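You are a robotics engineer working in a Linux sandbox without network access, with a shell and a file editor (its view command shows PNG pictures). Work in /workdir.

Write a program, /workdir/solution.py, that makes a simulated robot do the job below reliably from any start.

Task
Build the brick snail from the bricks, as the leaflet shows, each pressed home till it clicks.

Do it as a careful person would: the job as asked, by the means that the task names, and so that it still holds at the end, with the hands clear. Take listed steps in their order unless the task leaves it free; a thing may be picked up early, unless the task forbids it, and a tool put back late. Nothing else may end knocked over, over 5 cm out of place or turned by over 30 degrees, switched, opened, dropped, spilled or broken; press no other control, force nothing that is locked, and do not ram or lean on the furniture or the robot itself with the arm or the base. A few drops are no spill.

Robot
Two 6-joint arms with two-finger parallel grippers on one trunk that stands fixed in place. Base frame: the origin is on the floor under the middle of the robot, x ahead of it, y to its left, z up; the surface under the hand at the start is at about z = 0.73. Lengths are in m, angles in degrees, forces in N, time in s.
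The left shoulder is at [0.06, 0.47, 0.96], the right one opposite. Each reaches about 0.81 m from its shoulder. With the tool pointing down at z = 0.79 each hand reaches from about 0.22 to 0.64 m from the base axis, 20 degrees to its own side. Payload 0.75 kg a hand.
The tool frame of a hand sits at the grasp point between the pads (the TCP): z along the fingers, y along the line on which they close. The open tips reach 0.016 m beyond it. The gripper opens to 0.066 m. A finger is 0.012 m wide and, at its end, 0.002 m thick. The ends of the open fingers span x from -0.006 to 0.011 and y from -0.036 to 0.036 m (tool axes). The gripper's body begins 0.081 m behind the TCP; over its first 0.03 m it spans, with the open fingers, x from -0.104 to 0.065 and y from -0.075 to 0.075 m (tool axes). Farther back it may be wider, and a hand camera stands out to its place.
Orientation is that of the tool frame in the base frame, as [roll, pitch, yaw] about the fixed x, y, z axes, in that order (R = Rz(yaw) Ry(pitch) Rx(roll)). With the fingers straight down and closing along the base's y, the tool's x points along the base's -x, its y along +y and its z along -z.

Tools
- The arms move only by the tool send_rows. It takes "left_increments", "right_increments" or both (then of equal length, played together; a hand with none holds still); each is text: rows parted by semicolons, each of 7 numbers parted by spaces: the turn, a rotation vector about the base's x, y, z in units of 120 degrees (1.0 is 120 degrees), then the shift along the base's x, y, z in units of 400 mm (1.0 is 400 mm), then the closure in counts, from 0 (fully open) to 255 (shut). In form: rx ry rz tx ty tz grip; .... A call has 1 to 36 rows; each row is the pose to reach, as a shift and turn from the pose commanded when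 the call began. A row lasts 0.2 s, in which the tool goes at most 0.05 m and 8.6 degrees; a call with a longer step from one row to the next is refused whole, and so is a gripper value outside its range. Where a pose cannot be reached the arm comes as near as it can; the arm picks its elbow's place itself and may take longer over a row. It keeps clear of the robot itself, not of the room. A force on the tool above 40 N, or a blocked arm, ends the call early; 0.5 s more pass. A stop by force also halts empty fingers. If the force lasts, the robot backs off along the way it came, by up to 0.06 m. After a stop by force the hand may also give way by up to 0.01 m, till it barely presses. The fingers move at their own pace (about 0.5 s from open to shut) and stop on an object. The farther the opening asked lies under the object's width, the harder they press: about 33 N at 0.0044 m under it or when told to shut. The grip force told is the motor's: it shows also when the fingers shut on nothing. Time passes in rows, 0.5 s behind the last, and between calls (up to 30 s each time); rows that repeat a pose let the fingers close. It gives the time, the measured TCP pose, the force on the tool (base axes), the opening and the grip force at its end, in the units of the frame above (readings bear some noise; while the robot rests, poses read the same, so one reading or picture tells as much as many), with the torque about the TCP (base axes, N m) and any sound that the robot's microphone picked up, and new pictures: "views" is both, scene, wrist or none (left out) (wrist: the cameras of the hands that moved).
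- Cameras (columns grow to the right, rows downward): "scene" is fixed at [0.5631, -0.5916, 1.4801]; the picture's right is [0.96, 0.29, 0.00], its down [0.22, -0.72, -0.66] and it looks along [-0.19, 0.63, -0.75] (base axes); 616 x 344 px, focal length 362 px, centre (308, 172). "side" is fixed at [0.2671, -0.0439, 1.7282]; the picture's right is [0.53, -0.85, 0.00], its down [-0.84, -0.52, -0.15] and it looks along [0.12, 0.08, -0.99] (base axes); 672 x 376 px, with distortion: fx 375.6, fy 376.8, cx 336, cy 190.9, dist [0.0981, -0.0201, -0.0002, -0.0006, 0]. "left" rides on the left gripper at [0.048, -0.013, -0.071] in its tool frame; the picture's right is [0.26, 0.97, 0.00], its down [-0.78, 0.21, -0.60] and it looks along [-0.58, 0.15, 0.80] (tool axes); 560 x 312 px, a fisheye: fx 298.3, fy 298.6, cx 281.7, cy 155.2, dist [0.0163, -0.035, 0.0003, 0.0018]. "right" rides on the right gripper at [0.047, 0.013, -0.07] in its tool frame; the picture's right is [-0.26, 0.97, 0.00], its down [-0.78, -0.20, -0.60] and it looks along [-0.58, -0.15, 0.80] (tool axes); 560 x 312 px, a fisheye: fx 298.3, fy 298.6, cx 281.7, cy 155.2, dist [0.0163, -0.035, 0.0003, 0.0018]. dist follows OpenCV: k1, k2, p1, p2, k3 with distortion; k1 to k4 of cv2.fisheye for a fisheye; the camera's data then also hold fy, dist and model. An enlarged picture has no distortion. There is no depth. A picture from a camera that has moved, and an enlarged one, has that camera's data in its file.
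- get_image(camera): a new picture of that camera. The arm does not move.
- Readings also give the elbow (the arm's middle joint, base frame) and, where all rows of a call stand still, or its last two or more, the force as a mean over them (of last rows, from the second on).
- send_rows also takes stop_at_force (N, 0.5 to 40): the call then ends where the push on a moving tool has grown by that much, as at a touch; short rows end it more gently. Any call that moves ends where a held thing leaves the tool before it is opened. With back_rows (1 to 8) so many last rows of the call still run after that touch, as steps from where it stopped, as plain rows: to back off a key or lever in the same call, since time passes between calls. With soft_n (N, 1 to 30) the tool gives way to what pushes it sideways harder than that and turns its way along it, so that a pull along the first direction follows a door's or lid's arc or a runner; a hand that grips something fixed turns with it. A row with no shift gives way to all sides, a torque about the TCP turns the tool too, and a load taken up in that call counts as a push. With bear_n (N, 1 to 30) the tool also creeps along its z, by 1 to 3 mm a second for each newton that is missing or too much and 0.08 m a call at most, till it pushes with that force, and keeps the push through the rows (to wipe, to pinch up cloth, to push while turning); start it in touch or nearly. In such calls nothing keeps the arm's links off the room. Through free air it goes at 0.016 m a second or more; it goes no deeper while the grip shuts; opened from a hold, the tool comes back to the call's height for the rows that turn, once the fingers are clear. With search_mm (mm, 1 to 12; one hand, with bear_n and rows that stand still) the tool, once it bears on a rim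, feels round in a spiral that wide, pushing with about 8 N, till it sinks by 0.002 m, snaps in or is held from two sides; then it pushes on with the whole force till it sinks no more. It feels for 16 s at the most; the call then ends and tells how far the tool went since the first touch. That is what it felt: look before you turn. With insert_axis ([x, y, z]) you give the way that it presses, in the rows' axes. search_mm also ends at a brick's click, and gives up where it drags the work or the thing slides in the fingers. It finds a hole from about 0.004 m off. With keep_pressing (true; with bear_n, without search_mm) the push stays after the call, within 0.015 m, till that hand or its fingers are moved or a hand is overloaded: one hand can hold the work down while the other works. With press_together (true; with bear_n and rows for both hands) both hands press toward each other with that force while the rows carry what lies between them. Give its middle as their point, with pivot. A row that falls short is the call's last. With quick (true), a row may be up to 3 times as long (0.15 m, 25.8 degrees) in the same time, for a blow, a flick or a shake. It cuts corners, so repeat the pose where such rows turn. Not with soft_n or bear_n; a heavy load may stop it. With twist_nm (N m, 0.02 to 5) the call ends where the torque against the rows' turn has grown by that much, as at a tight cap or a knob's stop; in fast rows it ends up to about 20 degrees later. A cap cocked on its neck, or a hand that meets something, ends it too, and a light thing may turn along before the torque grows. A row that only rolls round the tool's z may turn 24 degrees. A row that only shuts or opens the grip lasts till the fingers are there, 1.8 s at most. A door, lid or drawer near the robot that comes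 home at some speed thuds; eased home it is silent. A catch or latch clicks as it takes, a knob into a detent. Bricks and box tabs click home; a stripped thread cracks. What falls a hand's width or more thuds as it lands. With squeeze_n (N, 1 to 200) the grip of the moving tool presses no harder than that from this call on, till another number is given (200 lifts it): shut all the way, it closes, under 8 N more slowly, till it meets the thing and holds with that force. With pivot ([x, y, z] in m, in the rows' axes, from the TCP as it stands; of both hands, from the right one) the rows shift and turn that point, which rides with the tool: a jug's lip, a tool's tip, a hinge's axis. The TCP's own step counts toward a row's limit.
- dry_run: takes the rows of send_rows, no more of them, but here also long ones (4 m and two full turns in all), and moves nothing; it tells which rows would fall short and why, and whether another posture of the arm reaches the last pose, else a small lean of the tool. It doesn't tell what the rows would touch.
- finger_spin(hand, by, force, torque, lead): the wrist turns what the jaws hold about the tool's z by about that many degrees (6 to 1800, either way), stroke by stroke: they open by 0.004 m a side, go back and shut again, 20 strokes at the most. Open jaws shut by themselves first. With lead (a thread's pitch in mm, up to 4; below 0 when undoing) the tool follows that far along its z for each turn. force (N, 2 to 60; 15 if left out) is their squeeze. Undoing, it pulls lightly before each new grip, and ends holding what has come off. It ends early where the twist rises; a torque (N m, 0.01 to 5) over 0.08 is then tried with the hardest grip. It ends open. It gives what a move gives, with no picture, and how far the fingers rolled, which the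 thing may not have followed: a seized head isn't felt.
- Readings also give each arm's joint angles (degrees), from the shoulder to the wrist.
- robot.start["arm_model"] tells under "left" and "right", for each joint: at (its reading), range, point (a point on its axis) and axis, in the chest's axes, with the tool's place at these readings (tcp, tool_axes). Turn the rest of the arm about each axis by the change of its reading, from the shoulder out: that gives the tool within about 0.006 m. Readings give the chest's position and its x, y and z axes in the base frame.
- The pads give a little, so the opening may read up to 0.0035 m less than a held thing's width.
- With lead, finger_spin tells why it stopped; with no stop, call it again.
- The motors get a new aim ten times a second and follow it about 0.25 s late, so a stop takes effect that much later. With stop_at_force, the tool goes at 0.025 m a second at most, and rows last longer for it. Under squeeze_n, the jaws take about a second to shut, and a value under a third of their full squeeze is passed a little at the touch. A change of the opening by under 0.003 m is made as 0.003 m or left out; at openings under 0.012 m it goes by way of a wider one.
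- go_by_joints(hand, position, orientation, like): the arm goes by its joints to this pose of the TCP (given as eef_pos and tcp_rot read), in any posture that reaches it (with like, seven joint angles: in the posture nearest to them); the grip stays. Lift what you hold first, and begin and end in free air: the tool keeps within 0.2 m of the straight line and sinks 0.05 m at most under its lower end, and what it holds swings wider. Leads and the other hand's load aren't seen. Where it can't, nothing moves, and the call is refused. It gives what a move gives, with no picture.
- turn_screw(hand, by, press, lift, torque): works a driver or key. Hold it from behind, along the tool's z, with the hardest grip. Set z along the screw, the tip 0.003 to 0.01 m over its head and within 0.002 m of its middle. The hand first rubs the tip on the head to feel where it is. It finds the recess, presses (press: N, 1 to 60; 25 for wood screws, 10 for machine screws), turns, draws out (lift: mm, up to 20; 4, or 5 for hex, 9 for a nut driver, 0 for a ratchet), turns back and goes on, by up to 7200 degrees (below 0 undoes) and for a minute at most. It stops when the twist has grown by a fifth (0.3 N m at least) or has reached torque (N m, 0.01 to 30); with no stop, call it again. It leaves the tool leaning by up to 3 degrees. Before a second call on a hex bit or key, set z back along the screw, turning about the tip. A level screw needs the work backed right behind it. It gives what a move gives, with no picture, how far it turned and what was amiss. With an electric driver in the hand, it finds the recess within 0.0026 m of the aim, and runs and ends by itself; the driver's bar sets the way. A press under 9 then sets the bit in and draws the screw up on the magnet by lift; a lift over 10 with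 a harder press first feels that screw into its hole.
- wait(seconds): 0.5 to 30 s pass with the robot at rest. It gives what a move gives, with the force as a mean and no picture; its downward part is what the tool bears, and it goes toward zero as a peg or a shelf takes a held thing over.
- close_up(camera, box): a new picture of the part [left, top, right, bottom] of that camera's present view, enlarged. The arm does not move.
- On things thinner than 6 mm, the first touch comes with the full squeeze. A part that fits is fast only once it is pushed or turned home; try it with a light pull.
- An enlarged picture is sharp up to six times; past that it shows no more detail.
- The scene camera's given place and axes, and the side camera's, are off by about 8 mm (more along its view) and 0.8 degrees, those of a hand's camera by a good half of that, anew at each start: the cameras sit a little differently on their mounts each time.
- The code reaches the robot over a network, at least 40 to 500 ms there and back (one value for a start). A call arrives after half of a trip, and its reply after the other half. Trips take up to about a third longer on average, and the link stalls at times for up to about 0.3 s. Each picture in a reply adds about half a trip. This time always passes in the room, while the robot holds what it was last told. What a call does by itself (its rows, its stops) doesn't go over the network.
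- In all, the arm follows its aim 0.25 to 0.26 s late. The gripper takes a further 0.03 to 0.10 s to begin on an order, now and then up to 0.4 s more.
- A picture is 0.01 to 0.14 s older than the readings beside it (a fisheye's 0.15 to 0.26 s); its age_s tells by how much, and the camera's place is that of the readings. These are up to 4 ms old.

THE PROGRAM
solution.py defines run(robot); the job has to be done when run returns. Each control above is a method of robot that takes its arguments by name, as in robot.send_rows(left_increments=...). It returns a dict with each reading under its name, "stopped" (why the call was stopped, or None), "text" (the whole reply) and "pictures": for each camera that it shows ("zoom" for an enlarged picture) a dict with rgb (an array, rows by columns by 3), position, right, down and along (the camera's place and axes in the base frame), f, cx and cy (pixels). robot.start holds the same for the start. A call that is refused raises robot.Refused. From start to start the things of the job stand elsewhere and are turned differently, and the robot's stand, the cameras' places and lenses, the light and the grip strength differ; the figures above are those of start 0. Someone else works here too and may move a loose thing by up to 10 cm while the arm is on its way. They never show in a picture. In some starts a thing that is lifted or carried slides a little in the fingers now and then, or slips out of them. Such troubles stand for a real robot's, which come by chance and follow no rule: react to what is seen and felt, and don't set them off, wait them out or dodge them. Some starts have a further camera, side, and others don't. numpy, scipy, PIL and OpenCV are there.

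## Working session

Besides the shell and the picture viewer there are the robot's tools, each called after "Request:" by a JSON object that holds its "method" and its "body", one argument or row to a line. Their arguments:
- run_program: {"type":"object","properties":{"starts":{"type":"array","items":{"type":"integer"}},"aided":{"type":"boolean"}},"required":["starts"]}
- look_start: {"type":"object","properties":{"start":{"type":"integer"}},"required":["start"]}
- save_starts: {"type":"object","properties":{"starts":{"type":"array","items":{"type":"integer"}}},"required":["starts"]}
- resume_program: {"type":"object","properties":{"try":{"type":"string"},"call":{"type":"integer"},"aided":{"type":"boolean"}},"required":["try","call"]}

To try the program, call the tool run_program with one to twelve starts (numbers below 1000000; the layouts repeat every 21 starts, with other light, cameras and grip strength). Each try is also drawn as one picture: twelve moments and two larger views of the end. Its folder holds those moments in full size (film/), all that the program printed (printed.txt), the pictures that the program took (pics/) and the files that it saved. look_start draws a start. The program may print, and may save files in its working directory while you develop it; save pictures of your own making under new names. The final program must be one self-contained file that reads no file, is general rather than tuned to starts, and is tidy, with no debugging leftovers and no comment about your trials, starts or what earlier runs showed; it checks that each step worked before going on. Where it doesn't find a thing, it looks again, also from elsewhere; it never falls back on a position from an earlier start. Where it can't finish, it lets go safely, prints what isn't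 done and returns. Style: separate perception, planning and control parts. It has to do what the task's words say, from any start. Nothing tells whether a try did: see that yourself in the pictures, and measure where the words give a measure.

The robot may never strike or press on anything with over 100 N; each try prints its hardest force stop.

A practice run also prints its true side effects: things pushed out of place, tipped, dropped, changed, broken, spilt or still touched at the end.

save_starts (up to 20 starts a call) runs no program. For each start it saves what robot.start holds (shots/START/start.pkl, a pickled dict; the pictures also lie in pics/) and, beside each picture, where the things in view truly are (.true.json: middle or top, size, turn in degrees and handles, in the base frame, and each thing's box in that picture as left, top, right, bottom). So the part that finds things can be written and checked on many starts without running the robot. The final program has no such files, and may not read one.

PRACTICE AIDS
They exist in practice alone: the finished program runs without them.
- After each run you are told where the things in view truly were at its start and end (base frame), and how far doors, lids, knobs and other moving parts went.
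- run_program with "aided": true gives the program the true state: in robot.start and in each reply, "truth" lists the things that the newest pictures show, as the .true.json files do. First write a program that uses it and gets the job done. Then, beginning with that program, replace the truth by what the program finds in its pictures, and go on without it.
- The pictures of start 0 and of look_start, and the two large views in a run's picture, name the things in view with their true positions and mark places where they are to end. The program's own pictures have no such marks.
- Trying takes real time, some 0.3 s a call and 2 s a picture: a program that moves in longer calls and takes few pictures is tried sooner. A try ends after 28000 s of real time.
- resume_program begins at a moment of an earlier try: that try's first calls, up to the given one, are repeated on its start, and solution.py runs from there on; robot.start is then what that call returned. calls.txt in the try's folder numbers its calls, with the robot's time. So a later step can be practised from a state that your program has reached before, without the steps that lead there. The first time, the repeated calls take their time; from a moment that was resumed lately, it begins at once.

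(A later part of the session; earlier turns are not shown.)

```bash
cd /workdir; cat src/d_hand_eye.py src/e_finding.py
```

```text
# ======================================================================================
# Perception: the hand in its own camera.
# ======================================================================================

FINGER_TIP = 16 * MM
FINGER_WEDGE = MM * np.array([(5.2, 0, 16), (-5.2, 0, 16), (-24.8, 5.3, -40), (-24.8, 26.1, -40), (16.2, 26.1, -40)])
FINGER_KNUCKLE = MM * np.array([(13.9 + 11.6 * np.cos(a), y, -52.2 + 11.6 * np.sin(a))
                                for a in np.arange(12) * np.pi / 6 for y in (4.4, 23.6)])
FINGER_ROOT = MM * box_corners((-25, 3, -58), (10, 27, -40))


def on_fingers(points, opening):
    """Points of one finger, placed on both, in the tool's frame."""
    return [(points + (0, opening / 2, 0)) * (1, side, 1) for side in (1, -1)]


def block_fingers(view, mount, opening):
    for part in (FINGER_WEDGE, FINGER_KNUCKLE, FINGER_ROOT):
        for corners in on_fingers(part, opening):
            view.block(apply(inverse(mount), corners), grow=3)


def finger_outline(view, mount, opening):
    """Points on the outline of the finger ends (camera frame) and the outward normals in the picture."""
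    points, normals = [], []
    for corners in on_fingers(FINGER_WEDGE, opening):
        corners = apply(inverse(mount), corners)
        pixels = view.project(corners)
        ring = ConvexHull(pixels).vertices
        for i, j in zip(ring, np.roll(ring, -1)):
            if min(i, j) < 2:
                i, j = sorted((i, j))
                normal = unit(pixels[j] - pixels[i])[::-1] * (1, -1)
                normal *= np.sign(normal @ (pixels[i] - pixels.mean(0)))
                for share in np.linspace(0.1, 0.9, 10) if j < 2 else np.linspace(0.02, 0.4, 20):
                    points.append(corners[i] + share * (corners[j] - corners[i]))
                    normals.append(normal)
    return np.array(points), np.array(normals)


def fit_mount(views, mount, opening):
    """The camera's true place on the hand, from the outline of the dark fingers, and how well the worse one fits.

    Of views from several places the brightest pixels are taken, so that dark things behind drop out.
    """
    view = views[0]
    grey = np.max([other.rgb.mean(2) for other in views], axis=0).astype(np.float32)
    grey /= np.median(grey[:len(grey) // 2])
    for step, blur in ((2.5 * MM, 3.5), (0.6 * MM, 1.5), (0.15 * MM, 0.8)):
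        points, normals = finger_outline(view, mount, opening)
        offsets = np.array(list(itertools.product(range(-9, 10), repeat=3))) * step
        pixels = view.project(points - offsets[:, None])
        gx, gy = (lookup(slope, pixels) for slope in gradients(grey, blur))
        rise = gx * normals[:, 0] + gy * normals[:, 1] - np.abs(gy * normals[:, 0] - gx * normals[:, 1])
        scores = rise / (np.abs(rise) + 0.1 / blur)
        best = scores.mean(1).argmax()
        mount = mount @ shift(*offsets[best])
    return mount, min(half.mean() for half in np.array_split(scores[best], 2))


def between_the_pads(seen, kind):
    """The pose in the tool's frame that a part takes when the pads shut on it."""
    if kind is PLATE:
        return seen
    if kind is ROUND and abs(seen[1, 2]) < 0.7:
        across = unit(np.array([0, 1, 0]) - seen[1, 2] * seen[:3, 2])
    else:
        across = max((sign * axis for axis in seen[:3, :3].T for sign in (1, -1)), key=lambda axis: axis[1])
    middle = apply(seen, UP * (kind.height + STUD_HEIGHT) / 2)
    return shift(middle[0], 0, middle[2]) @ pose(turn(np.cross(across, (0, 1, 0)))) @ shift(*-middle) @ seen


def fit_held(view, kind, mount, held, expected):
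    """Fits a brick in the fingers. If it has slid, other places along the pads are tried."""
    def attempt(guess):
        start = inverse(mount) @ guess
        prior = start, spread(start, 3 * MM, 3 * MM, 3 * DEG, 3 * DEG)
        return refine(view, kind.alone, refine(view, kind.alone, start, 2.5 * MM, prior).pose, 0.7 * MM, prior)

    best = attempt(held)
    if best.score < max(expected, 0.5):
        slides = itertools.product((-6, -3, 0, 3, 6), (-3, 0, 3, 6), (-20, -10, 0, 10, 20))
        others = [attempt(pose(turn((0, tilt * DEG, 0)), (x * MM, 0, z * MM)) @ held) for x, z, tilt in slides]
        better = [fit for fit in others if fit.score > best.score + 0.04]
        best = max([best] + better, key=lambda fit: (fit.score - 0.3) * fit.count)
    return best


def offset_from(target, brick, kind):
    """How far the worst stud of a brick is off to the side of its target, and how high the brick stands."""
    relative = inverse(target) @ brick
    return np.linalg.norm((apply(relative, kind.sockets) - kind.sockets)[:, :2], axis=1).max(), relative[2, 3]


def hangs_on(view, model, brick, target, screens):
    """Whether the plate has come up with a brick that was lifted off `target`; poses in the camera's frame."""
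    tilts = [(0, 0, 0), (4, 0, 0), (-4, 0, 0), (0, 4, 0), (0, -4, 0)]
    guesses = [brick @ pose(turn(np.array(tilt) * DEG), -3 * MM * UP) @ inverse(target) for tilt in tilts]
    fit = max((refine(view, model, guess, 3 * MM, screens=screens) for guess in guesses), key=lambda fit: fit.score)
    log('    hang? %.2f' % fit.score, fmt(difference(inverse(fit.pose) @ brick, target))) #D
    return fit.score > 0.5 and norm(difference(brick, fit.pose @ target)[:3]) < 6 * MM


def misfit(view, model, plate, place):
    """How far a built brick stands above its place, with the plate at this pose in the camera's frame."""
    screens = [(kind, plate @ at) for kind, at in model if at is not place.pose]
    fits = []
    for rise in np.arange(0, 4.6, 1.5) * MM:
        guess = plate @ raised(place.pose, rise)
        prior = guess, spread(guess, 0.4 * MM, 2 * MM, 1.5 * DEG, 0.5 * DEG)
        fits.append(refine(view, place.kind.alone, guess, 0.8 * MM, prior, screens))
    fit = max(fits, key=lambda fit: fit.score)
    log('    misfit', place, '%.2f n%d' % (fit.score, fit.count), fmt(difference(inverse(plate) @ fit.pose, place.pose))) #D
    return apply(inverse(plate @ place.pose) @ fit.pose, place.kind.sockets)[:, 2].max() if fit.score > 0.44 else np.inf


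# ======================================================================================
# Perception: finding the plate, the bricks and the free table in a view from above.
# ======================================================================================

AREA_NEAR, AREA_FAR, AREA_SIDE = 0.14, 0.80, 0.53
AREA = np.array(list(itertools.product(np.linspace(AREA_NEAR + 0.02, AREA_FAR - 0.02, 40),
                                       np.linspace(0.03 - AREA_SIDE, AREA_SIDE - 0.03, 60), [TABLE])))
GRAIN = 0.8 * MM
GLARE = 0.5
STUD_LEVEL = TABLE + BRICK_HEIGHT + STUD_HEIGHT
BOX = MM * box_corners((-52, -52, 0), (52, 52, 78))
# Middles and half sizes of the room kept round the box and round the sticker that juts out over its near edge.
BOX_AND_STICKER = MM * np.array([((0, 0), (60, 60)), ((-62, 0), (26, 46))])

TINTS = dict(white=(0, 0, 0), black=(0, 0, 0), yellow=(0.54, 0.26, -0.8), red=(0.81, -0.35, -0.47), blue=(-0.65, -0.1, 0.75))

Sighting = namedtuple("Sighting", "kind pose tint score")
Litter = namedtuple("Litter", "spot tint")
Census = namedtuple("Census", "plate loose ground")


def zoom_boxes(view):
    """Parts of a fixed camera's picture that cover the work area finely enough when enlarged."""
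    grid = AREA[view.shows(view.pixels(AREA), 0)]
    pixels, scales = view.pixels(grid), view.focal / np.linalg.norm(grid - view.frame[:3, 3], axis=1)
    boxes = []
    while len(pixels):
        first = pixels[:, 1].argmin()
        size, margin = np.minimum(view.size * GRAIN * scales[first], view.size), 15 * MM * scales[first]
        band = pixels[:, 1] < pixels[first, 1] + size[1] - 2 * margin
        low = np.clip(np.array([pixels[band, 0].min(), pixels[first, 1]]) - margin, 0, view.size - size)
        high = low + size
        done = ((pixels >= np.where(low > 0, low + margin - 1, -1))
                & (pixels <= np.where(high < view.size - 0.5, high - margin, np.inf))).all(1)
        boxes.append([round(value) for value in (*low, *high)])
        pixels, scales = pixels[~done], scales[~done]
    return boxes


def from_above(views):
    """Joins views from one place into the picture that a camera there would take looking straight down."""
    eye = views[0].frame[:3, 3]
    size = round(2 * AREA_SIDE / GRAIN), round((AREA_FAR - AREA_NEAR) / GRAIN)
    top = View(dict(rgb=np.zeros((*size[::-1], 3)), position=eye, right=(0, -1, 0), down=(-1, 0, 0), along=-UP,
                    f=(eye[2] - TABLE) / GRAIN, cx=(AREA_SIDE - eye[1]) / GRAIN, cy=(AREA_FAR - eye[0]) / GRAIN), GLARE)
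    total = np.zeros((*size[::-1], 4), np.float32)
    for view in views:
        inside = np.pad(view.blocked[1:-1, 1:-1] == 0, 1).astype(np.uint8)
        weight = np.minimum(cv2.distanceTransform(inside, cv2.DIST_L2, 3), 25)[..., None]
        layers = np.concatenate([view.rgb * weight, weight], -1)
        total += cv2.warpPerspective(layers, np.linalg.inv(top.rays()) @ view.rays(), size)
    top.rgb = (total[..., :3] / np.maximum(total[..., 3:], 1e-3)).clip(0, 255).astype(np.uint8)
    top.blocked = cv2.dilate((total[..., 3] < 1).astype(np.uint8), np.ones((5, 5)))
    return top


def stud_spots(top):
    """Places in a view from above that look like a stud, the clearest first."""
    scale = top.focal / (top.frame[2, 3] - STUD_LEVEL)
    gx, gy = (slope.mean(2) for slope in top.slopes)
    response = np.zeros_like(gx)
    for angle in np.arange(16) * np.pi / 8:
        cos, sin = np.float32([np.cos(angle), np.sin(angle)])
        across, sideways = gx * cos + gy * sin, np.abs(gy * cos - gx * sin)
        for radius, sign in ((STUD_INNER, 1), (STUD_OUTER, -1)):
            clean = np.maximum(np.maximum(sign * across, -GLARE * sign * across) - 0.7 * sideways - 0.004, 0)
            back = np.float32([[1, 0, -radius * scale * cos], [0, 1, -radius * scale * sin]])
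            response += cv2.warpAffine(clean / (clean + 0.03), back, tuple(top.size)) / 32
    rows, columns = np.nonzero((response == cv2.dilate(response, np.ones((15, 15)))) & (response > 0.27) & (top.blocked == 0))
    order = np.argsort(-response[rows, columns])
    return top.ground(np.c_[columns, rows][order], STUD_LEVEL)


def fit_level(view, bodies, guess, slack):
    """Refines the pose of a group that lies level on the table; the guess is in the base frame."""
    seen = inverse(view.frame) @ guess
    prior = seen, spread(seen, 10 * MM, 8 * MM, 1 * DEG, 8 * DEG)
    return refine(view, bodies, refine(view, bodies, seen, slack, prior).pose, 1 * MM, prior)


def on_the_table(view, frame):
    """The pose on the table that looks most like this pose in the camera's frame."""
    found = view.frame @ frame
    return flat_pose(*view.ground(view.project(frame[:3, 3]), TABLE), yaw_of(found))


def mostly_seen(view, kind, frame):
    return view.shows(view.project(apply(frame, kind.point))).mean() > 0.7


def best_turn(search, kind, step):
    yaws = np.arange(0, kind.symmetry, step) if kind.symmetry else [0]
    return max((search.best(kind.alone, flat_pose(*search.spot[:2], TABLE, yaw)) for yaw in yaws), key=lambda found: found[0])


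def find_plate(top, spots, model):
    """Looks for the plate, with what is built on it, where studs are crowded. Returns its fit or None."""
    best = -np.inf, None
    for _ in range(3):
        close = np.linalg.norm(spots[:, None] - spots, axis=2) < 70 * MM
        if len(spots) == 0 or close.sum(1).max() < 12:
            break
        crowd = close[close.sum(1).argmax()]
        middle = np.r_[spots[crowd, :2].mean(0), TABLE + PLATE_HEIGHT + 2 * MM]
        _, guess = best_turn(Search(top, middle, 70 * MM, 0.13, 1.2 * MM), PLATE, 1.5 * DEG)
        seen = fit_level(top, PLATE.alone, guess, 3 * MM).pose
        for twin in PLATE.twins():
            fit = fit_level(top, model, top.frame @ count_studs(top, model, seen @ twin, guess), 1 * MM)
            weight = evidence(top, model, fit.pose)
            log('    plate? %.2f %.0f' % (fit.score, weight), (top.frame @ fit.pose)[:3, 3]) #D
            if fit.score > 0.36 and mostly_seen(top, PLATE, fit.pose) and weight > best[0]:
                best = weight, fit
        if best[1] is not None:
            break
        spots = spots[~crowd]
    return best[1]


def colours_of(view, kind, frame):
    """The logarithmic colours of the pixels that a brick covers at this pose in the camera's frame."""
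    inner = (kind.corners - kind.corners.mean(0)) * 0.85 + kind.corners.mean(0)
    mask = np.zeros_like(view.blocked)
    cv2.fillConvexPoly(mask, cv2.convexHull(view.project(apply(frame, inner)).astype(np.int32)), 1)
    return view.log[mask > 0]


def hues(colours):
    return colours - colours.mean(-1, keepdims=True)


def tint_of(colours):
    """The hue of the more vivid of these colours: a vector, of unit length unless they are pale."""
    vividness = np.linalg.norm(hues(colours), axis=1)
    tint = np.median(hues(colours)[vividness >= np.median(vividness)], axis=0)
    return tint / max(norm(tint), 0.6)


def find_brick(top, spot):
    """Tries every kind of brick round a spot. Returns the kind that fits best and its fit."""
    search = Search(top, spot - 2 * MM * UP, 27 * MM, 62 * MM, GRAIN)
    fits = [(kind, fit_level(top, kind.alone, best_turn(search, kind, 2.4 * MM / kind.half[0])[1], 2.5 * MM))
            for kind in (ROUND, TWO, SLOPE, THREE, FOUR)]
    return max(fits, key=lambda option: (option[1].score - 0.38) * option[1].count)


def find_parts(top, model):
    """Sightings of the plate and of the upright bricks, and the view with all these blocked out."""
    spots, found = stud_spots(top), []
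    top = copy.copy(top)
    top.blocked = top.blocked.copy()

    def note(kind, fit, bodies):
        found.append(Sighting(kind, on_the_table(top, fit.pose), tint_of(colours_of(top, kind, fit.pose)), fit.score))
        for shape, place in bodies:
            top.block(apply(fit.pose @ place, np.r_[shape.corners, shape.studs]), grow=2)

    fit = find_plate(top, spots, model)
    if fit:
        note(PLATE, fit, model)
    for spot in spots[top.shows(top.pixels(spots))][:160]:
        for _ in range(2):
            if not top.shows(top.pixels(spot)):
                break
            kind, fit = find_brick(top, spot)
            if fit.score < 0.53 or fit.stud_score < 0.4 or not mostly_seen(top, kind, fit.pose):
                break
            note(kind, fit, kind.alone)
    return found, top


def merged(known, fresh):
    """Adds what only a further view shows, shifted by as much as the two views differ on the things round it."""
    gaps = np.array([[apart(a.pose, b.pose) + (a.kind is not b.kind or norm(a.tint - b.tint) > 0.6)
                      for b in fresh] for a in known]).reshape(len(known), len(fresh))
    pairs = [(known[i], fresh[j]) for i, j in zip(*linear_sum_assignment(np.minimum(gaps, 0.06))) if gaps[i, j] < 0.06]
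    result = list(known)
    for sighting in fresh:
        if any(sighting is b for _, b in pairs):
            continue
        if pairs:
            weights = [1 / (apart(b.pose, sighting.pose) ** 2 + 0.05 ** 2) ** 2 for _, b in pairs]
            offset = np.average([a.pose[:3, 3] - b.pose[:3, 3] for a, b in pairs], axis=0, weights=weights)
            sighting = sighting._replace(pose=shift(*offset) @ sighting.pose)
        rivals = [other for other in result if apart(other.pose, sighting.pose) < other.kind.half[1] + sighting.kind.half[1] - 6 * MM]
        if all(other.kind.half[0] < sighting.kind.half[0] for other in rivals):
            result = [other for other in result if not any(other is rival for rival in rivals)] + [sighting]
    return result


def among(frame, others):
    return sum(apart(frame, other) < 20 * MM for other in others)


def allot(sightings, places, doubted):
    """Pairs sightings with the places that still need a brick. Those at doubted poses are the last choice."""
    def cost(sighting, place):
        if sighting.kind is not place.kind:
            return 9
        return norm(sighting.tint - TINTS[place.colour]) - sighting.score + 0.5 * among(sighting.pose, doubted)

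    costs = np.array([[cost(sighting, place) for place in places] for sighting in sightings]).reshape(len(sightings), len(places))
    return [Piece(places[j].colour, places[j].kind, sightings[i].pose)
            for i, j in zip(*linear_sum_assignment(np.minimum(costs, 0.3))) if costs[i, j] < 0.3]


def has_colour(view, piece, frame):
    """Whether most of what a piece would cover, at this pose in the camera's frame, has its colour."""
    if not view.shows(view.project(apply(frame, piece.kind.core))):
        return False
    colours = colours_of(view, piece.kind, frame)
    tints = hues(colours) / np.maximum(np.linalg.norm(hues(colours), axis=1, keepdims=True), 1.1)
    alike = np.linalg.norm(tints - TINTS[piece.colour], axis=1) < 0.45
    dark = colours.mean(1) < np.percentile(view.log[::8, ::8].mean(2), 75) - 0.9
    return (alike & {"black": dark, "white": ~dark}.get(piece.colour, True)).mean() > 0.5


def stray_guesses(view, piece, spot, columns):
    """Poses round a spot, on the table or on the columns, at which the edges of a brick fit best; level and leaning."""
    kind, searches, guesses = piece.kind, [], []
    for step in itertools.product(np.arange(-2, 3) * 32 * MM, repeat=2):
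        corners = spot + (*step, 0) + box_corners((-12 * MM, -12 * MM, 0), (12 * MM, 12 * MM, 0))
        for level in set(np.max([np.where(level_gaps(corners, c) < 0, c.top, TABLE) for c in columns], axis=0).round(3)):
            foot = np.r_[spot[:2] + step, level]
            if view.shows(view.pixels(foot + 15 * MM * UP)):
                searches.append((foot, Search(view, foot + 15 * MM * UP, 17 * MM, norm(kind.half) + 30 * MM, GRAIN)))
    for rest in kind.rests():
        yaws = np.arange(0, 2 * np.pi if abs(rest[2, 2]) < 0.9 else kind.symmetry or DEG, min(3 * MM / kind.half[0], 12 * DEG))
        tries = [search.best(kind.alone, flat_pose(*foot, yaw) @ rest, most=120) for foot, search in searches for yaw in yaws]
        ranked = (guess for _, guess in sorted(tries, key=lambda found: -found[0]))
        guesses += itertools.islice((guess for guess in ranked if has_colour(view, piece, inverse(view.frame) @ guess)), 8)
    tilts = 14 * DEG * np.array([(0, 0, 0), (1, 0, 0), (-1, 0, 0), (0, 1, 0), (0, -1, 0)])
    return [nudged(guess @ shift(*kind.core), np.r_[0, 0, 0, tilt]) @ shift(*-kind.core) for guess in guesses for tilt in tilts]


def find_stray(view, piece, spot, model, plate):
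    """Looks round a spot for a brick that may lie anyhow: (the weight of the evidence, its pose or None).

    `plate` is the model's pose in the camera's frame. What a guess would hide of the model counts against it.
    """
    kind, best = piece.kind, (12, None)
    screens = [(shape, plate @ at) for shape, at in model]
    inside = kind.core + 0.6 * (kind.outline - kind.core)
    unscreened = evidence(view, model, plate)
    for guess in stray_guesses(view, piece, spot, [column_of(shape, view.frame @ at) for shape, at in screens]):
        seen = inverse(view.frame) @ guess
        for slack in (4 * MM, 2 * MM, 1 * MM):
            fit = refine(view, kind.alone, seen, slack, (seen, spread(seen, 6 * MM, 6 * MM, 8 * DEG, 8 * DEG)), screens)
            seen = fit.pose
        free = all(shape.depth(apply(inverse(at) @ seen, inside)).max() < 0 for shape, at in screens)
        if free and fit.score > FAIR_FIT and has_colour(view, piece, seen):
            weight = evidence(view, kind.alone, seen, screens) + min(evidence(view, model, plate, [(kind, seen)]) - unscreened, 0)
            find_stray.all.append((weight, fit, norm(tint_of(colours_of(view, kind, seen)) - TINTS[piece.colour]))) #D
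            best = max(best, (weight, view.frame @ seen), key=lambda found: found[0])
    return best
find_stray.all = [] #D


class Ground:
    """A map of where the table is bare but for the parts.

    It is made from a view `top`, and from `rest`, the same with the parts blocked out.
    `blocks` are the dark boxes that stand on the table, `litter` is what is small and unknown there.
    """

    CELL = 5 * GRAIN

    def __init__(self, top, rest, sightings, earlier=None):
        ticks = np.arange(AREA_NEAR, AREA_FAR, self.CELL), np.arange(-AREA_SIDE, AREA_SIDE, self.CELL)
        self.grid = np.stack(np.broadcast_arrays(ticks[0][:, None], ticks[1], TABLE), -1)
        pixels = top.pixels(self.grid)
        slope = np.sqrt(sum((part ** 2).mean(2) for part in gradients(top.log, 1.5)))
        smooth = (lookup(cv2.dilate(slope, np.ones((5, 5))), pixels) < 0.024) & top.shows(pixels)
        labels = cv2.connectedComponents(self._grown(smooth, -8 * MM).astype(np.uint8), connectivity=4)[1]
        bare, parts = np.zeros_like(smooth), np.zeros_like(smooth)
        for sighting in sightings:
            gaps = level_gaps(self.grid, column_of(sighting.kind, sighting.pose))
            votes = np.bincount(labels[gaps < 40 * MM], minlength=2)[1:]
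            bare |= (labels == votes.argmax() + 1) & (votes.max() > 0)
            parts |= gaps < 22 * MM
        grey = cv2.GaussianBlur(top.log.mean(2), (0, 0), 2)
        dark = (grey < np.median(lookup(grey, pixels)[bare | parts]) - 0.45).astype(np.uint8) & (top.blocked == 0)
        strays = np.unique(labels[~self._hull(parts) | (lookup(dark, pixels) > 0)])
        bare = self._grown(self._grown(bare | (labels > 0) & ~np.isin(labels, strays), 14 * MM), -6 * MM)
        table = self._hull(bare)
        self.extent = self._grown(self._hull(parts), 60 * MM) | (earlier.extent if earlier else False)
        self.ever_clear = self._grown(bare | parts & table, -8 * MM) | (earlier.ever_clear if earlier else False)
        free = (bare | parts & table) & self.extent
        self._room = self._depth(free) - self._depth(~free)
        self.litter = self._litter(rest, pixels, bare)
        shade = (lookup(dark, pixels) > 0) & smooth & ~parts
        self.blocks = self._blocks(top, shade, table & ~bare, top.shows(pixels)) or (earlier.blocks if earlier else [])

    def _litter(self, rest, pixels, bare):
        """Small patches on the table whose colour is neither its own nor that of a shadow on it."""
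        colours = lookup(cv2.GaussianBlur(rest.log, (0, 0), 1.5), pixels)
        off = colours - np.median(colours[bare], axis=0)
        unlike = (np.linalg.norm(hues(off), axis=2) > 0.09) | (off.mean(2) < -0.7)
        patches = self._patches(self._grown(unlike & rest.shows(pixels), -1.2 * self.CELL))
        return [Litter(self.grid[patch].mean(0), tint_of(colours[patch])) for patch in patches
                if 3 <= patch.sum() < (70 * MM / self.CELL) ** 2 and self.ever_clear[patch].mean() > 0.5]

    def _blocks(self, top, dark, covered, shown):
        """Boxes, each put where its outline takes in most of a dark patch and least of the bare table."""
        blocks = []
        for patch in self._patches(self._grown(self._grown(dark, -10 * MM), 14 * MM)):
            if (patch & covered).sum() > (40 * MM / self.CELL) ** 2:
                votes = patch - 0.03 * shown - self.ever_clear
                spots = self.grid[::2, ::2][self._grown(patch, 30 * MM)[::2, ::2]]
                spot = max(spots, key=lambda spot: votes[self._outline(top, spot + BOX)].sum())
                log('  box?', spot, '%.2f' % (patch[self._outline(top, spot + BOX) & shown].mean()), patch[self._outline(top, spot + BOX)].sum()) #D
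                if patch[self._outline(top, spot + BOX) & shown].mean() > 0.4:
                    blocks += [Column(shift(*spot[:2] + at), half, TABLE + BOX[-1, 2] + 2 * MM) for at, half in BOX_AND_STICKER]
        return blocks

    def _outline(self, top, corners):
        """The cells that a convex body hides in a view from above."""
        cells = (top.ground(top.pixels(corners), TABLE) - self.grid[0, 0])[:, 1::-1] / self.CELL
        return cv2.fillConvexPoly(np.zeros(self.grid.shape[:2], np.uint8), cv2.convexHull(np.rint(cells).astype(np.int32)), 1) > 0

    def _depth(self, mask):
        """For each cell of a region: how far it is from the nearest cell outside."""
        return np.minimum(cv2.distanceTransform(mask.astype(np.uint8), cv2.DIST_L2, 5), 250) * self.CELL

    def _grown(self, mask, by):
        return self._depth(~mask) <= by if by > 0 else self._depth(mask) > -by

    @staticmethod
    def _patches(mask):
        count, labels = cv2.connectedComponents(mask.astype(np.uint8))
        return (labels == label for label in range(1, count))

    @staticmethod
    def _hull(mask):
        hull = np.zeros(mask.shape, np.uint8)
        if mask.any():
            cv2.fillConvexPoly(hull, cv2.convexHull(cv2.findNonZero(mask.astype(np.uint8))), 1)
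        return hull > 0

    def _read(self, field, points):
        cells = np.rint((points[..., :2] - self.grid[0, 0, :2]) / self.CELL).astype(int).clip(0, np.array(field.shape) - 1)
        return field[cells[..., 0], cells[..., 1]]

    def room(self, points):
        """How far inside the bare table these points lie."""
        return self._read(self._room, points)

    def gap(self, points):
        """How far these points are from the nearest block."""
        return np.min([np.ones(points.shape[:-1])] + [level_gaps(points, block) for block in self.blocks], axis=0)

    def spots(self, radius):
        spots = self.grid[::4, ::4].reshape(-1, 3)
        return spots[self.room(spots) > radius]


def survey(tops, model, places, doubted, ground):
    """Takes in views from above, one after the other, until the plate and a brick for each place are found."""
    sightings, views = [], []
    for top in tops:
        fresh, rest = find_parts(top, model)
        views.append((len(fresh), top, rest))
        sightings = merged(sightings, fresh)
        plate = max((seen for seen in sightings if seen.kind is PLATE), key=lambda seen: seen.score, default=None)
        loose = allot(sightings, places, doubted)
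        log('  SURVEY', len(fresh), len(sightings), len(loose), 'of', len(places), bool(plate), ['%.2f' % seen.score for seen in fresh]); draw_top(top, fresh) #D
        if plate and len(loose) == len(places) and not any(among(piece.pose, doubted) for piece in loose):
            break
    _, top, rest = max(views, key=lambda view: view[0])
    return plate and Census(plate.pose, loose, Ground(top, rest, sightings, ground))
```

```bash
cd /workdir; cat src/f_kinematics.py; sed -n 1,260p src/g_plans.py
```

```text
# ======================================================================================
# Planning: the arm's kinematics.
# ======================================================================================

class Chain:
    """One arm: waist, shoulder, elbow and a wrist of three axes that meet in a point.

    `bias` is what has to be added to the joints' readings to give their true angles, as far as known.
    """

    def __init__(self, model, chest):
        used = [k for k, axis in enumerate(model["axis"]) if norm(axis) > 0.5]
        self.used, self.bias = used, np.zeros(6)
        self.limits = np.array(model["range"])[used] * DEG
        points = apply(chest, np.array(model["point"])[used])
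        self.shoulder = points[1]
        self.hand = np.sign(model["axis"][0][2])
        self.upper = norm(points[2] - points[1])
        self.fore = norm(points[4] - points[2])
        self.tool = norm(apply(chest, model["tcp"]) - points[4])
        upper = points[2] - points[1]
        self.crook = np.arctan2(norm(upper[:2]), upper[2]) - model["at"][1] * DEG

    def links(self, q):
        """The elbow's place, the wrist's place and the tool's pose."""
        plane = turn(UP * self.hand * q[0])
        elbow = self.shoulder + self.upper * plane @ (np.sin(q[1] + self.crook), 0, np.cos(q[1] + self.crook))
        fore = plane @ turn((0, q[1] + q[2], 0))
        wrist = elbow + self.fore * fore[:, 2]
        axes = fore @ turn(UP * self.hand * q[3]) @ turn((0, q[4], 0)) @ turn(UP * self.hand * q[5])
        return elbow, wrist, pose(axes, wrist + self.tool * axes[:, 2])

    def forward(self, q):
        return self.links(q)[2]

    def stretch(self, frame):
        """How far the wrist is from the shoulder when the tool is at `frame`."""
        return norm(frame[:3, 3] - self.tool * frame[:3, 2] - self.shoulder)

    def solve(self, frame, near=None):
        """The joint angles for a tool pose, elbow up. Out of reach, the arm is stretched toward it.

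        The last joint is not sent the long way round from `near` for a pose just past its end.
        """
        reach = frame[:3, 3] - self.tool * frame[:3, 2] - self.shoulder
        span = norm(reach)
        bearing = np.arctan2(reach[1], reach[0])
        inner, bend = np.arccos(np.clip([
            (self.upper ** 2 + span ** 2 - self.fore ** 2) / (2 * self.upper * span),
            (span ** 2 - self.upper ** 2 - self.fore ** 2) / (2 * self.upper * self.fore)], -1, 1))
        lean = np.arctan2(norm(reach[:2]), reach[2]) - inner
        rest = (turn(UP * bearing) @ turn((0, lean + bend, 0))).T @ frame[:3, :3]
        q = np.array([self.hand * bearing, lean - self.crook, bend + self.crook,
                      self.hand * np.arctan2(rest[1, 2], rest[0, 2]), np.arccos(np.clip(rest[2, 2], -1, 1)),
                      self.hand * np.arctan2(rest[2, 1], -rest[2, 0])])
        if near is not None and abs(wrap(q[5] - near[5])) < 25 * DEG:
            q[5] = near[5] + wrap(q[5] - near[5])
        return q

    def steps(self, start, end):
        """Joint angles from `start` to `end`, kept inside their limits, each no more than a row from the last."""
        end = np.clip(end, self.limits[:, 0] + DEG, self.limits[:, 1] - DEG)
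        step = difference(self.forward(end), self.forward(start))
        if norm(step[:3]) < 0.048 and norm(step[3:]) < 8.3 * DEG and np.abs(end - start).max() < 20 * DEG:
            return [end]
        middle = (start + end) / 2
        return self.steps(start, middle) + self.steps(middle, end)

    def jacobian(self, q):
        here = self.forward(q)
        return np.array([difference(self.forward(q + 1e-4 * step), here) / 1e-4 for step in np.eye(6)]).T


# ======================================================================================
# Planning: grasps, free spots and the plate's place.
# ======================================================================================

DOWN = pose(turn((0, np.pi, 0)))
GRIP_DEPTH = 11.5 * MM
STUD_SPAN = PITCH + 2 * STUD_OUTER
FULL_OPENING = 66 * MM
PICK_REACH, SEAT_REACH = 0.59, 0.56
BODY_FRONT = 0.255
AMPLE, SCANT = 7 * MM, 1.5 * MM
RISKY = 4.5
JOINT_MARGINS = np.array([14, 1.5, 8, 14, 14, 14]) * DEG

Column = namedtuple("Column", "pose half top")
Hold = namedtuple("Hold", "cost tool width rest", defaults=[np.eye(4)])
Grasp = namedtuple("Grasp", "cost tool opening rest")
Relay = namedtuple("Relay", "chain grasp target")
Drag = namedtuple("Drag", "chain tool move")


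def column_of(kind, frame):
    """The upright box that a part takes up."""
    corners = apply(frame, np.r_[kind.corners, kind.studs])
    across = unit(max(frame[:2, :3].T, key=norm))
    footprint = flat_pose(0, 0, 0, np.arctan2(across[1], across[0]))
    inside = apply(inverse(footprint), corners)
    low, high = inside.min(0), inside.max(0)
    return Column(footprint @ shift(*(low + high)[:2] / 2), (high - low)[:2] / 2, high[2])


def level_gaps(points, column):
    outside = np.abs(apply(inverse(column.pose), points)[..., :2]) - column.half
    return np.linalg.norm(np.maximum(outside, 0), axis=-1) + np.minimum(outside.max(-1), 0)


def clearance(points, columns):
    """How near the points come to the columns. Height above a column counts as room."""
    return min([np.maximum(level_gaps(points, c), 2 * (points[..., 2] - c.top)).min() for c in columns], default=1.0)


def hand_body():
    """Points on the fingers' rail, the camera, the housing opposite it and the wrist, in the tool's frame."""
    rail = [(x, y, z) for x, z in ((-38, -99), (-28, -81), (-7, -81), (14, -81), (28, -99)) for y in range(-75, 76, 15)]
    camera = [(x, y, z) for x, z in ((30, -80), (45, -69), (55, -69), (65, -78)) for y in (-24, -8, 8, 24)]
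    housing = [(x, y, z) for x, z in ((-60, -114), (-82, -104), (-104, -96), (-114, -114)) for y in (-22, 0, 22)]
    wrist = [(52 * np.cos(a), 52 * np.sin(a), z) for a in np.arange(12) * 30 * DEG for z in (-150, -185, -220)]
    return MM * np.array(rail + camera + housing + wrist)


HAND_BODY = hand_body()
FINGER = MM * np.array([(share * (6 + 0.34 * min(h, 56)), side * (2.5 + 0.43 * min(h, 56)), 16 - h)
                        for h in (0, 4, 8, 12, 18, 26, 36, 46, 56, 66, 76, 86) for share in (-1, -0.5, 0, 0.5, 1) for side in (0, 1)])


def hand_points(opening):
    return np.concatenate([*on_fingers(FINGER, opening), HAND_BODY])


def block_arm(view, chain, q):
    """Marks what an arm hides of a fixed camera's view. Its upper part is bent at a corner behind the elbow."""
    ball = unit(np.array([step for step in itertools.product((-1, 0, 1), repeat=3) if any(step)]))
    elbow, wrist, tool = chain.links(q)
    corner = chain.shoulder + 0.95 * (chain.links(q - (0, chain.crook, 0, 0, 0, 0))[0] - chain.shoulder)
    rods = [(chain.shoulder - 0.1 * UP, chain.shoulder, 60 * MM), (chain.shoulder, corner, 33 * MM),
            (corner, elbow, 56 * MM), (elbow, wrist, 50 * MM)]
    bodies = [np.r_[start + radius * ball, end + radius * ball] for start, end, radius in rods]
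    for body in bodies + [np.r_[wrist + 60 * MM * ball, apply(tool, hand_points(FULL_OPENING))]]:
        view.block(apply(inverse(view.frame), body))


def uncovering_poses(picture, chain, first, others):
    """The few of the other poses in which an arm lets a fixed camera see what it hides in the first."""
    def shown(tool):
        view = View(picture)
        block_arm(view, chain, chain.solve(tool))
        return view.shows(view.pixels(AREA), 0)

    seen, options, chosen = shown(first), [(shown(tool), tool) for tool in others], []
    while True:
        more, tool = max(options, key=lambda option: (option[0] & ~seen).sum())
        if (more & ~seen).mean() < 0.01:
            return chosen
        seen, chosen = seen | more, chosen + [tool]


def hand_room(tool, opening, columns, moves=np.zeros(3)):
    """The room that the hand has at this pose and on these moves from it. Its body is less surely placed than its fingers."""
    points = apply(tool, hand_points(opening)) + moves
    fingers, body = np.split(points, [-len(HAND_BODY)], axis=-2)
    return min(clearance(fingers, columns), (clearance(body, columns) - 4 * MM) / 2, 3 * (points[..., 2].min() - TABLE - 3 * MM))


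class Layout:
    """What is known of the things on the table.

    `doubted` are poses where a brick was looked for in vain, `foiled` are tool poses where a grasp went wrong,
    and `lost` is a brick that has got away, at its last known pose.
    """

    def __init__(self):
        self.ground = self.plate = self.lost = None
        self.loose, self.built = [], []
        self.doubted, self.foiled = [], []

    def take_in(self, census):
        """Notes where things are now. The ends of a bare plate keep their names."""
        plate = census.plate
        if self.plate and not self.built:
            plate = max((plate @ twin for twin in PLATE.twins()), key=lambda twin: twin[:3, 0] @ self.plate.pose[:3, 0])
        self.plate, self.loose, self.ground = Piece("green", PLATE, plate), census.loose + self.strays(), census.ground

    def lose(self, piece, frame):
        self.loose, self.lost = self.without(piece).loose, Piece(piece.colour, piece.kind, frame)

    def strays(self):
        return [piece for piece in self.loose if piece.astray]

    def unprovided(self, pieces):
        """The empty places that are left when each of these pieces has been given one."""
        places = self.missing()
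        for piece in pieces:
            places.remove(next(filter(piece.matches, places)))
        return places

    def model(self):
        return PLATE.alone + [(brick.kind, brick.pose) for brick in self.built]

    def missing(self):
        return [place for place in LEAFLET if place not in self.built]

    def failures(self, tool):
        return sum(apart(tool, other) < 20 * MM and norm(difference(tool, other)[3:]) < 12 * DEG for other in self.foiled)

    def without(self, piece):
        other = copy.copy(self)
        other.loose = [loose for loose in self.loose if loose is not piece]
        return other

    def columns(self, but=(), near=None, within=0.2):
        parts = [(piece.kind, piece.pose) for piece in self.loose + [self.plate] if piece not in but]
        parts += [(brick.kind, self.plate.pose @ brick.pose) for brick in self.built]
        return self.ground.blocks + [column_of(kind, at) for kind, at in parts if near is None or apart(at, near) < within + kind.half[0]]


def strain(chain, tool):
    """The cost of a low tool pose near the end of the arm's reach or near the robot's body; infinite past them."""
    q = chain.solve(tool) - chain.bias
    spare = np.minimum(q - chain.limits[:, 0], chain.limits[:, 1] - q)
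    stretch = chain.stretch(tool)
    if stretch > PICK_REACH or (spare < JOINT_MARGINS).any() or q[4] < 16 * DEG:
        return np.inf
    told = chain.forward(q)
    jutting = 60 * MM * max(told[0, 0], 0) ** 2 * np.clip(4 * told[0, 2], 0, 1)
    ahead = apply(told, -0.1 * UP)[0] - BODY_FRONT + 16 * MM * told[0, 0] ** 2 - jutting
    excesses = (stretch - 0.55) / 0.04, (8 * DEG - spare[1]) / (4 * DEG), (20 * MM - ahead) / (12 * MM)
    return sum(max(excess, 0) ** 2 for excess in excesses) + abs(q[5]) / 8 if ahead > 0 else np.inf


def within_reach(chain, tool):
    return strain(chain, tool) < np.inf


def holds(kind, for_building):
    """Ways to take an upright part, with the tool's pose in the part's frame."""
    if kind is PLATE:
        places = [(i * PITCH, j * PITCH) for i in range(-5, 6) for j in (-2, 0, 2)]
        for (x, y), quarter, lean in itertools.product(places, range(4), (0, -15, 15, -25, 25)):
            tips = flat_pose(x, y, PLATE_HEIGHT + 1 * MM, quarter * np.pi / 2) @ pose(turn((0, lean * DEG, 0)))
            yield Hold(8 * np.hypot(x, y) + abs(lean) / 15, tips @ shift(z=FINGER_TIP) @ DOWN, STUD_SPAN)
        return
    crosswise = kind is TWO or (kind is THREE and not for_building)
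    yaws = range(0, 360, 15 if kind is ROUND else 90 if crosswise else 180)
    leans = [(0, 0)] if for_building else itertools.product(range(-40, 41, 5), (0, -10, 10))
    for yaw, (lean, sideways) in itertools.product(yaws, leans):
        length, width = kind.half if yaw % 180 == 0 else kind.half[::-1]
        spare = min(max(length - 16 * MM, 0), 6 * MM if for_building else np.inf)
        for along in {0, -spare, spare}:
            depth = GRIP_DEPTH if for_building else 10 * MM if sideways else 8 * MM + abs(lean) * 0.08 * MM
            tips = shift(-3 * MM if kind is SLOPE else 0) @ flat_pose(0, 0, depth, yaw * DEG) @ shift(along)
            tool = tips @ pose(turn((0, lean * DEG, 0)) @ turn((sideways * DEG, 0, 0))) @ shift(z=FINGER_TIP) @ DOWN
            cost = (lean / 25) ** 2 + abs(sideways) / 4 + 40 * abs(along)
            yield Hold(cost, tool, 2 * width + abs(sideways) * 0.2 * MM)


def righting_holds(kind, frame):
    """Ways to take a brick that lies toppled at this pose, each with the rest in which it is then set down.

    Leaning one way to take it and the other way to let go, the hand turns it by up to a quarter turn about the line
    on which the fingers close; the last of the way it may tip by itself. A brick that can only be taken by its top
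    and bottom is first stood on end. The last choice is to move it without turning it up.
    """
    up = frame[2, :3]
    x, y, z = np.eye(3)
    sides = [twin[:3, 1] for twin in kind.twins(24)] if kind is ROUND else [y, -y] + [x, -x] * (kind in (TWO, THREE))
    axes = [(axis, z) for axis in sides if abs(axis @ up) < (0.15 if kind is ROUND else 0.6)]
    axes += [(axis, up if axes else x) for axis in (z, -z) if abs(axis @ up) < 0.6]
    for axis, wanted in axes:
        now, extent = unit(up - (up @ axis) * axis), kind.outline @ axis
        core = np.r_[kind.studs.mean(0)[:2], kind.height / 2]
        core += ((extent.min() + extent.max()) / 2 - core @ axis) * axis
        angle = np.arctan2(axis @ np.cross(now, wanted), now @ wanted) / DEG
        turns = [np.clip(way, -90, 90) for way in (angle, angle - np.copysign(360, angle)) if 20 < abs(way) < 200]
        ways = [(3 * abs(share - 0.5) + 2.5 * (1 - part), share * part * way, part * way)
                for way in turns for part in (1, 0.72) for share in (0.25, 0.33, 0.42, 0.5, 0.58, 0.67, 0.75)]
        ways += [(2.6 + abs(lean) / 40, lean, 0) for lean in (0, -15, 15, -30, 30)]
        for (cost, lean, way), short in itertools.product(ways, (0, 3 * MM, 6 * MM)):
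            back, then = turn(lean * DEG * axis) @ now, turn(way * DEG * axis) @ now
            tool = pose(np.array([np.cross(back, axis), axis, -back]).T, core + (FINGER_TIP - 3 * MM + short) * back)
            rest = kind.resting(np.array([axis, np.cross(then, axis), then]))
            if hand_room(raised(rest @ tool, TABLE), np.ptp(extent) + 10 * MM, []) > 2 * SCANT:
                yield Hold(cost + 100 * short, tool, np.ptp(extent), rest)


def cramp(room):
    """The cost of passing things with no more room than this."""
    return (max(AMPLE - room, 0) / (3 * MM)) ** 2 if room >= SCANT else np.inf


def rate_hold(chain, layout, tool, width, columns, margins=(8 * MM, 5 * MM, 3 * MM)):
    """The cost of bringing the open hand to this pose, and the best opening for it."""
    effort = strain(chain, tool) + max(unit((chain.shoulder - tool[:3, 3])[:2]) @ tool[:2, 2], 0)
    if effort == np.inf:
        return np.inf, 0.0
    safety, opening = -1.0, 0.0
    for margin in margins:
        trial = min(width + 2 * margin, FULL_OPENING)
        room = min(hand_room(tool, trial, columns), (trial - width) / 2)
        safety, opening = max((safety, opening), (room, trial))
        if room >= margin - 1e-6:
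            break
    return effort + cramp(safety) + 3 * layout.failures(tool), opening


def grasps(chain, layout, piece, for_building=False):
    """All ways in which this arm can take a piece, the best first."""
    columns = layout.columns([piece], piece.pose)
    margins = (2.4 * MM,) if piece.kind is PLATE else (8 * MM, 5 * MM, 3 * MM)
    options = righting_holds(piece.kind, piece.pose) if toppled(piece.pose) else holds(piece.kind, for_building)
    found = []
    for hold in sorted(options, key=lambda hold: hold.cost):
        if found and hold.cost > found[0].cost + 2 and piece.kind is not PLATE:
            break
        extra, opening = rate_hold(chain, layout, piece.pose @ hold.tool, hold.width, columns, margins)
        if extra < np.inf:
            found = sorted(found + [Grasp(hold.cost + extra, hold.tool, opening, hold.rest)], key=lambda grasp: grasp.cost)
    return found


def seatings(chain, layout, place, hold):
    """The poses, in the plate's frame, in which a brick so held can be set on its place, with costs, the best first."""
    found = []
    for twin in place.kind.twins(24):
        target = place.pose @ twin
        closing = (target @ hold)[:3, 1]
        across_the_wall = abs(closing[0 if place.kind is ROUND else 1]) > 0.99
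        effort = strain(chain, layout.plate.pose @ target @ hold) if across_the_wall else np.inf
        if effort < np.inf:
```

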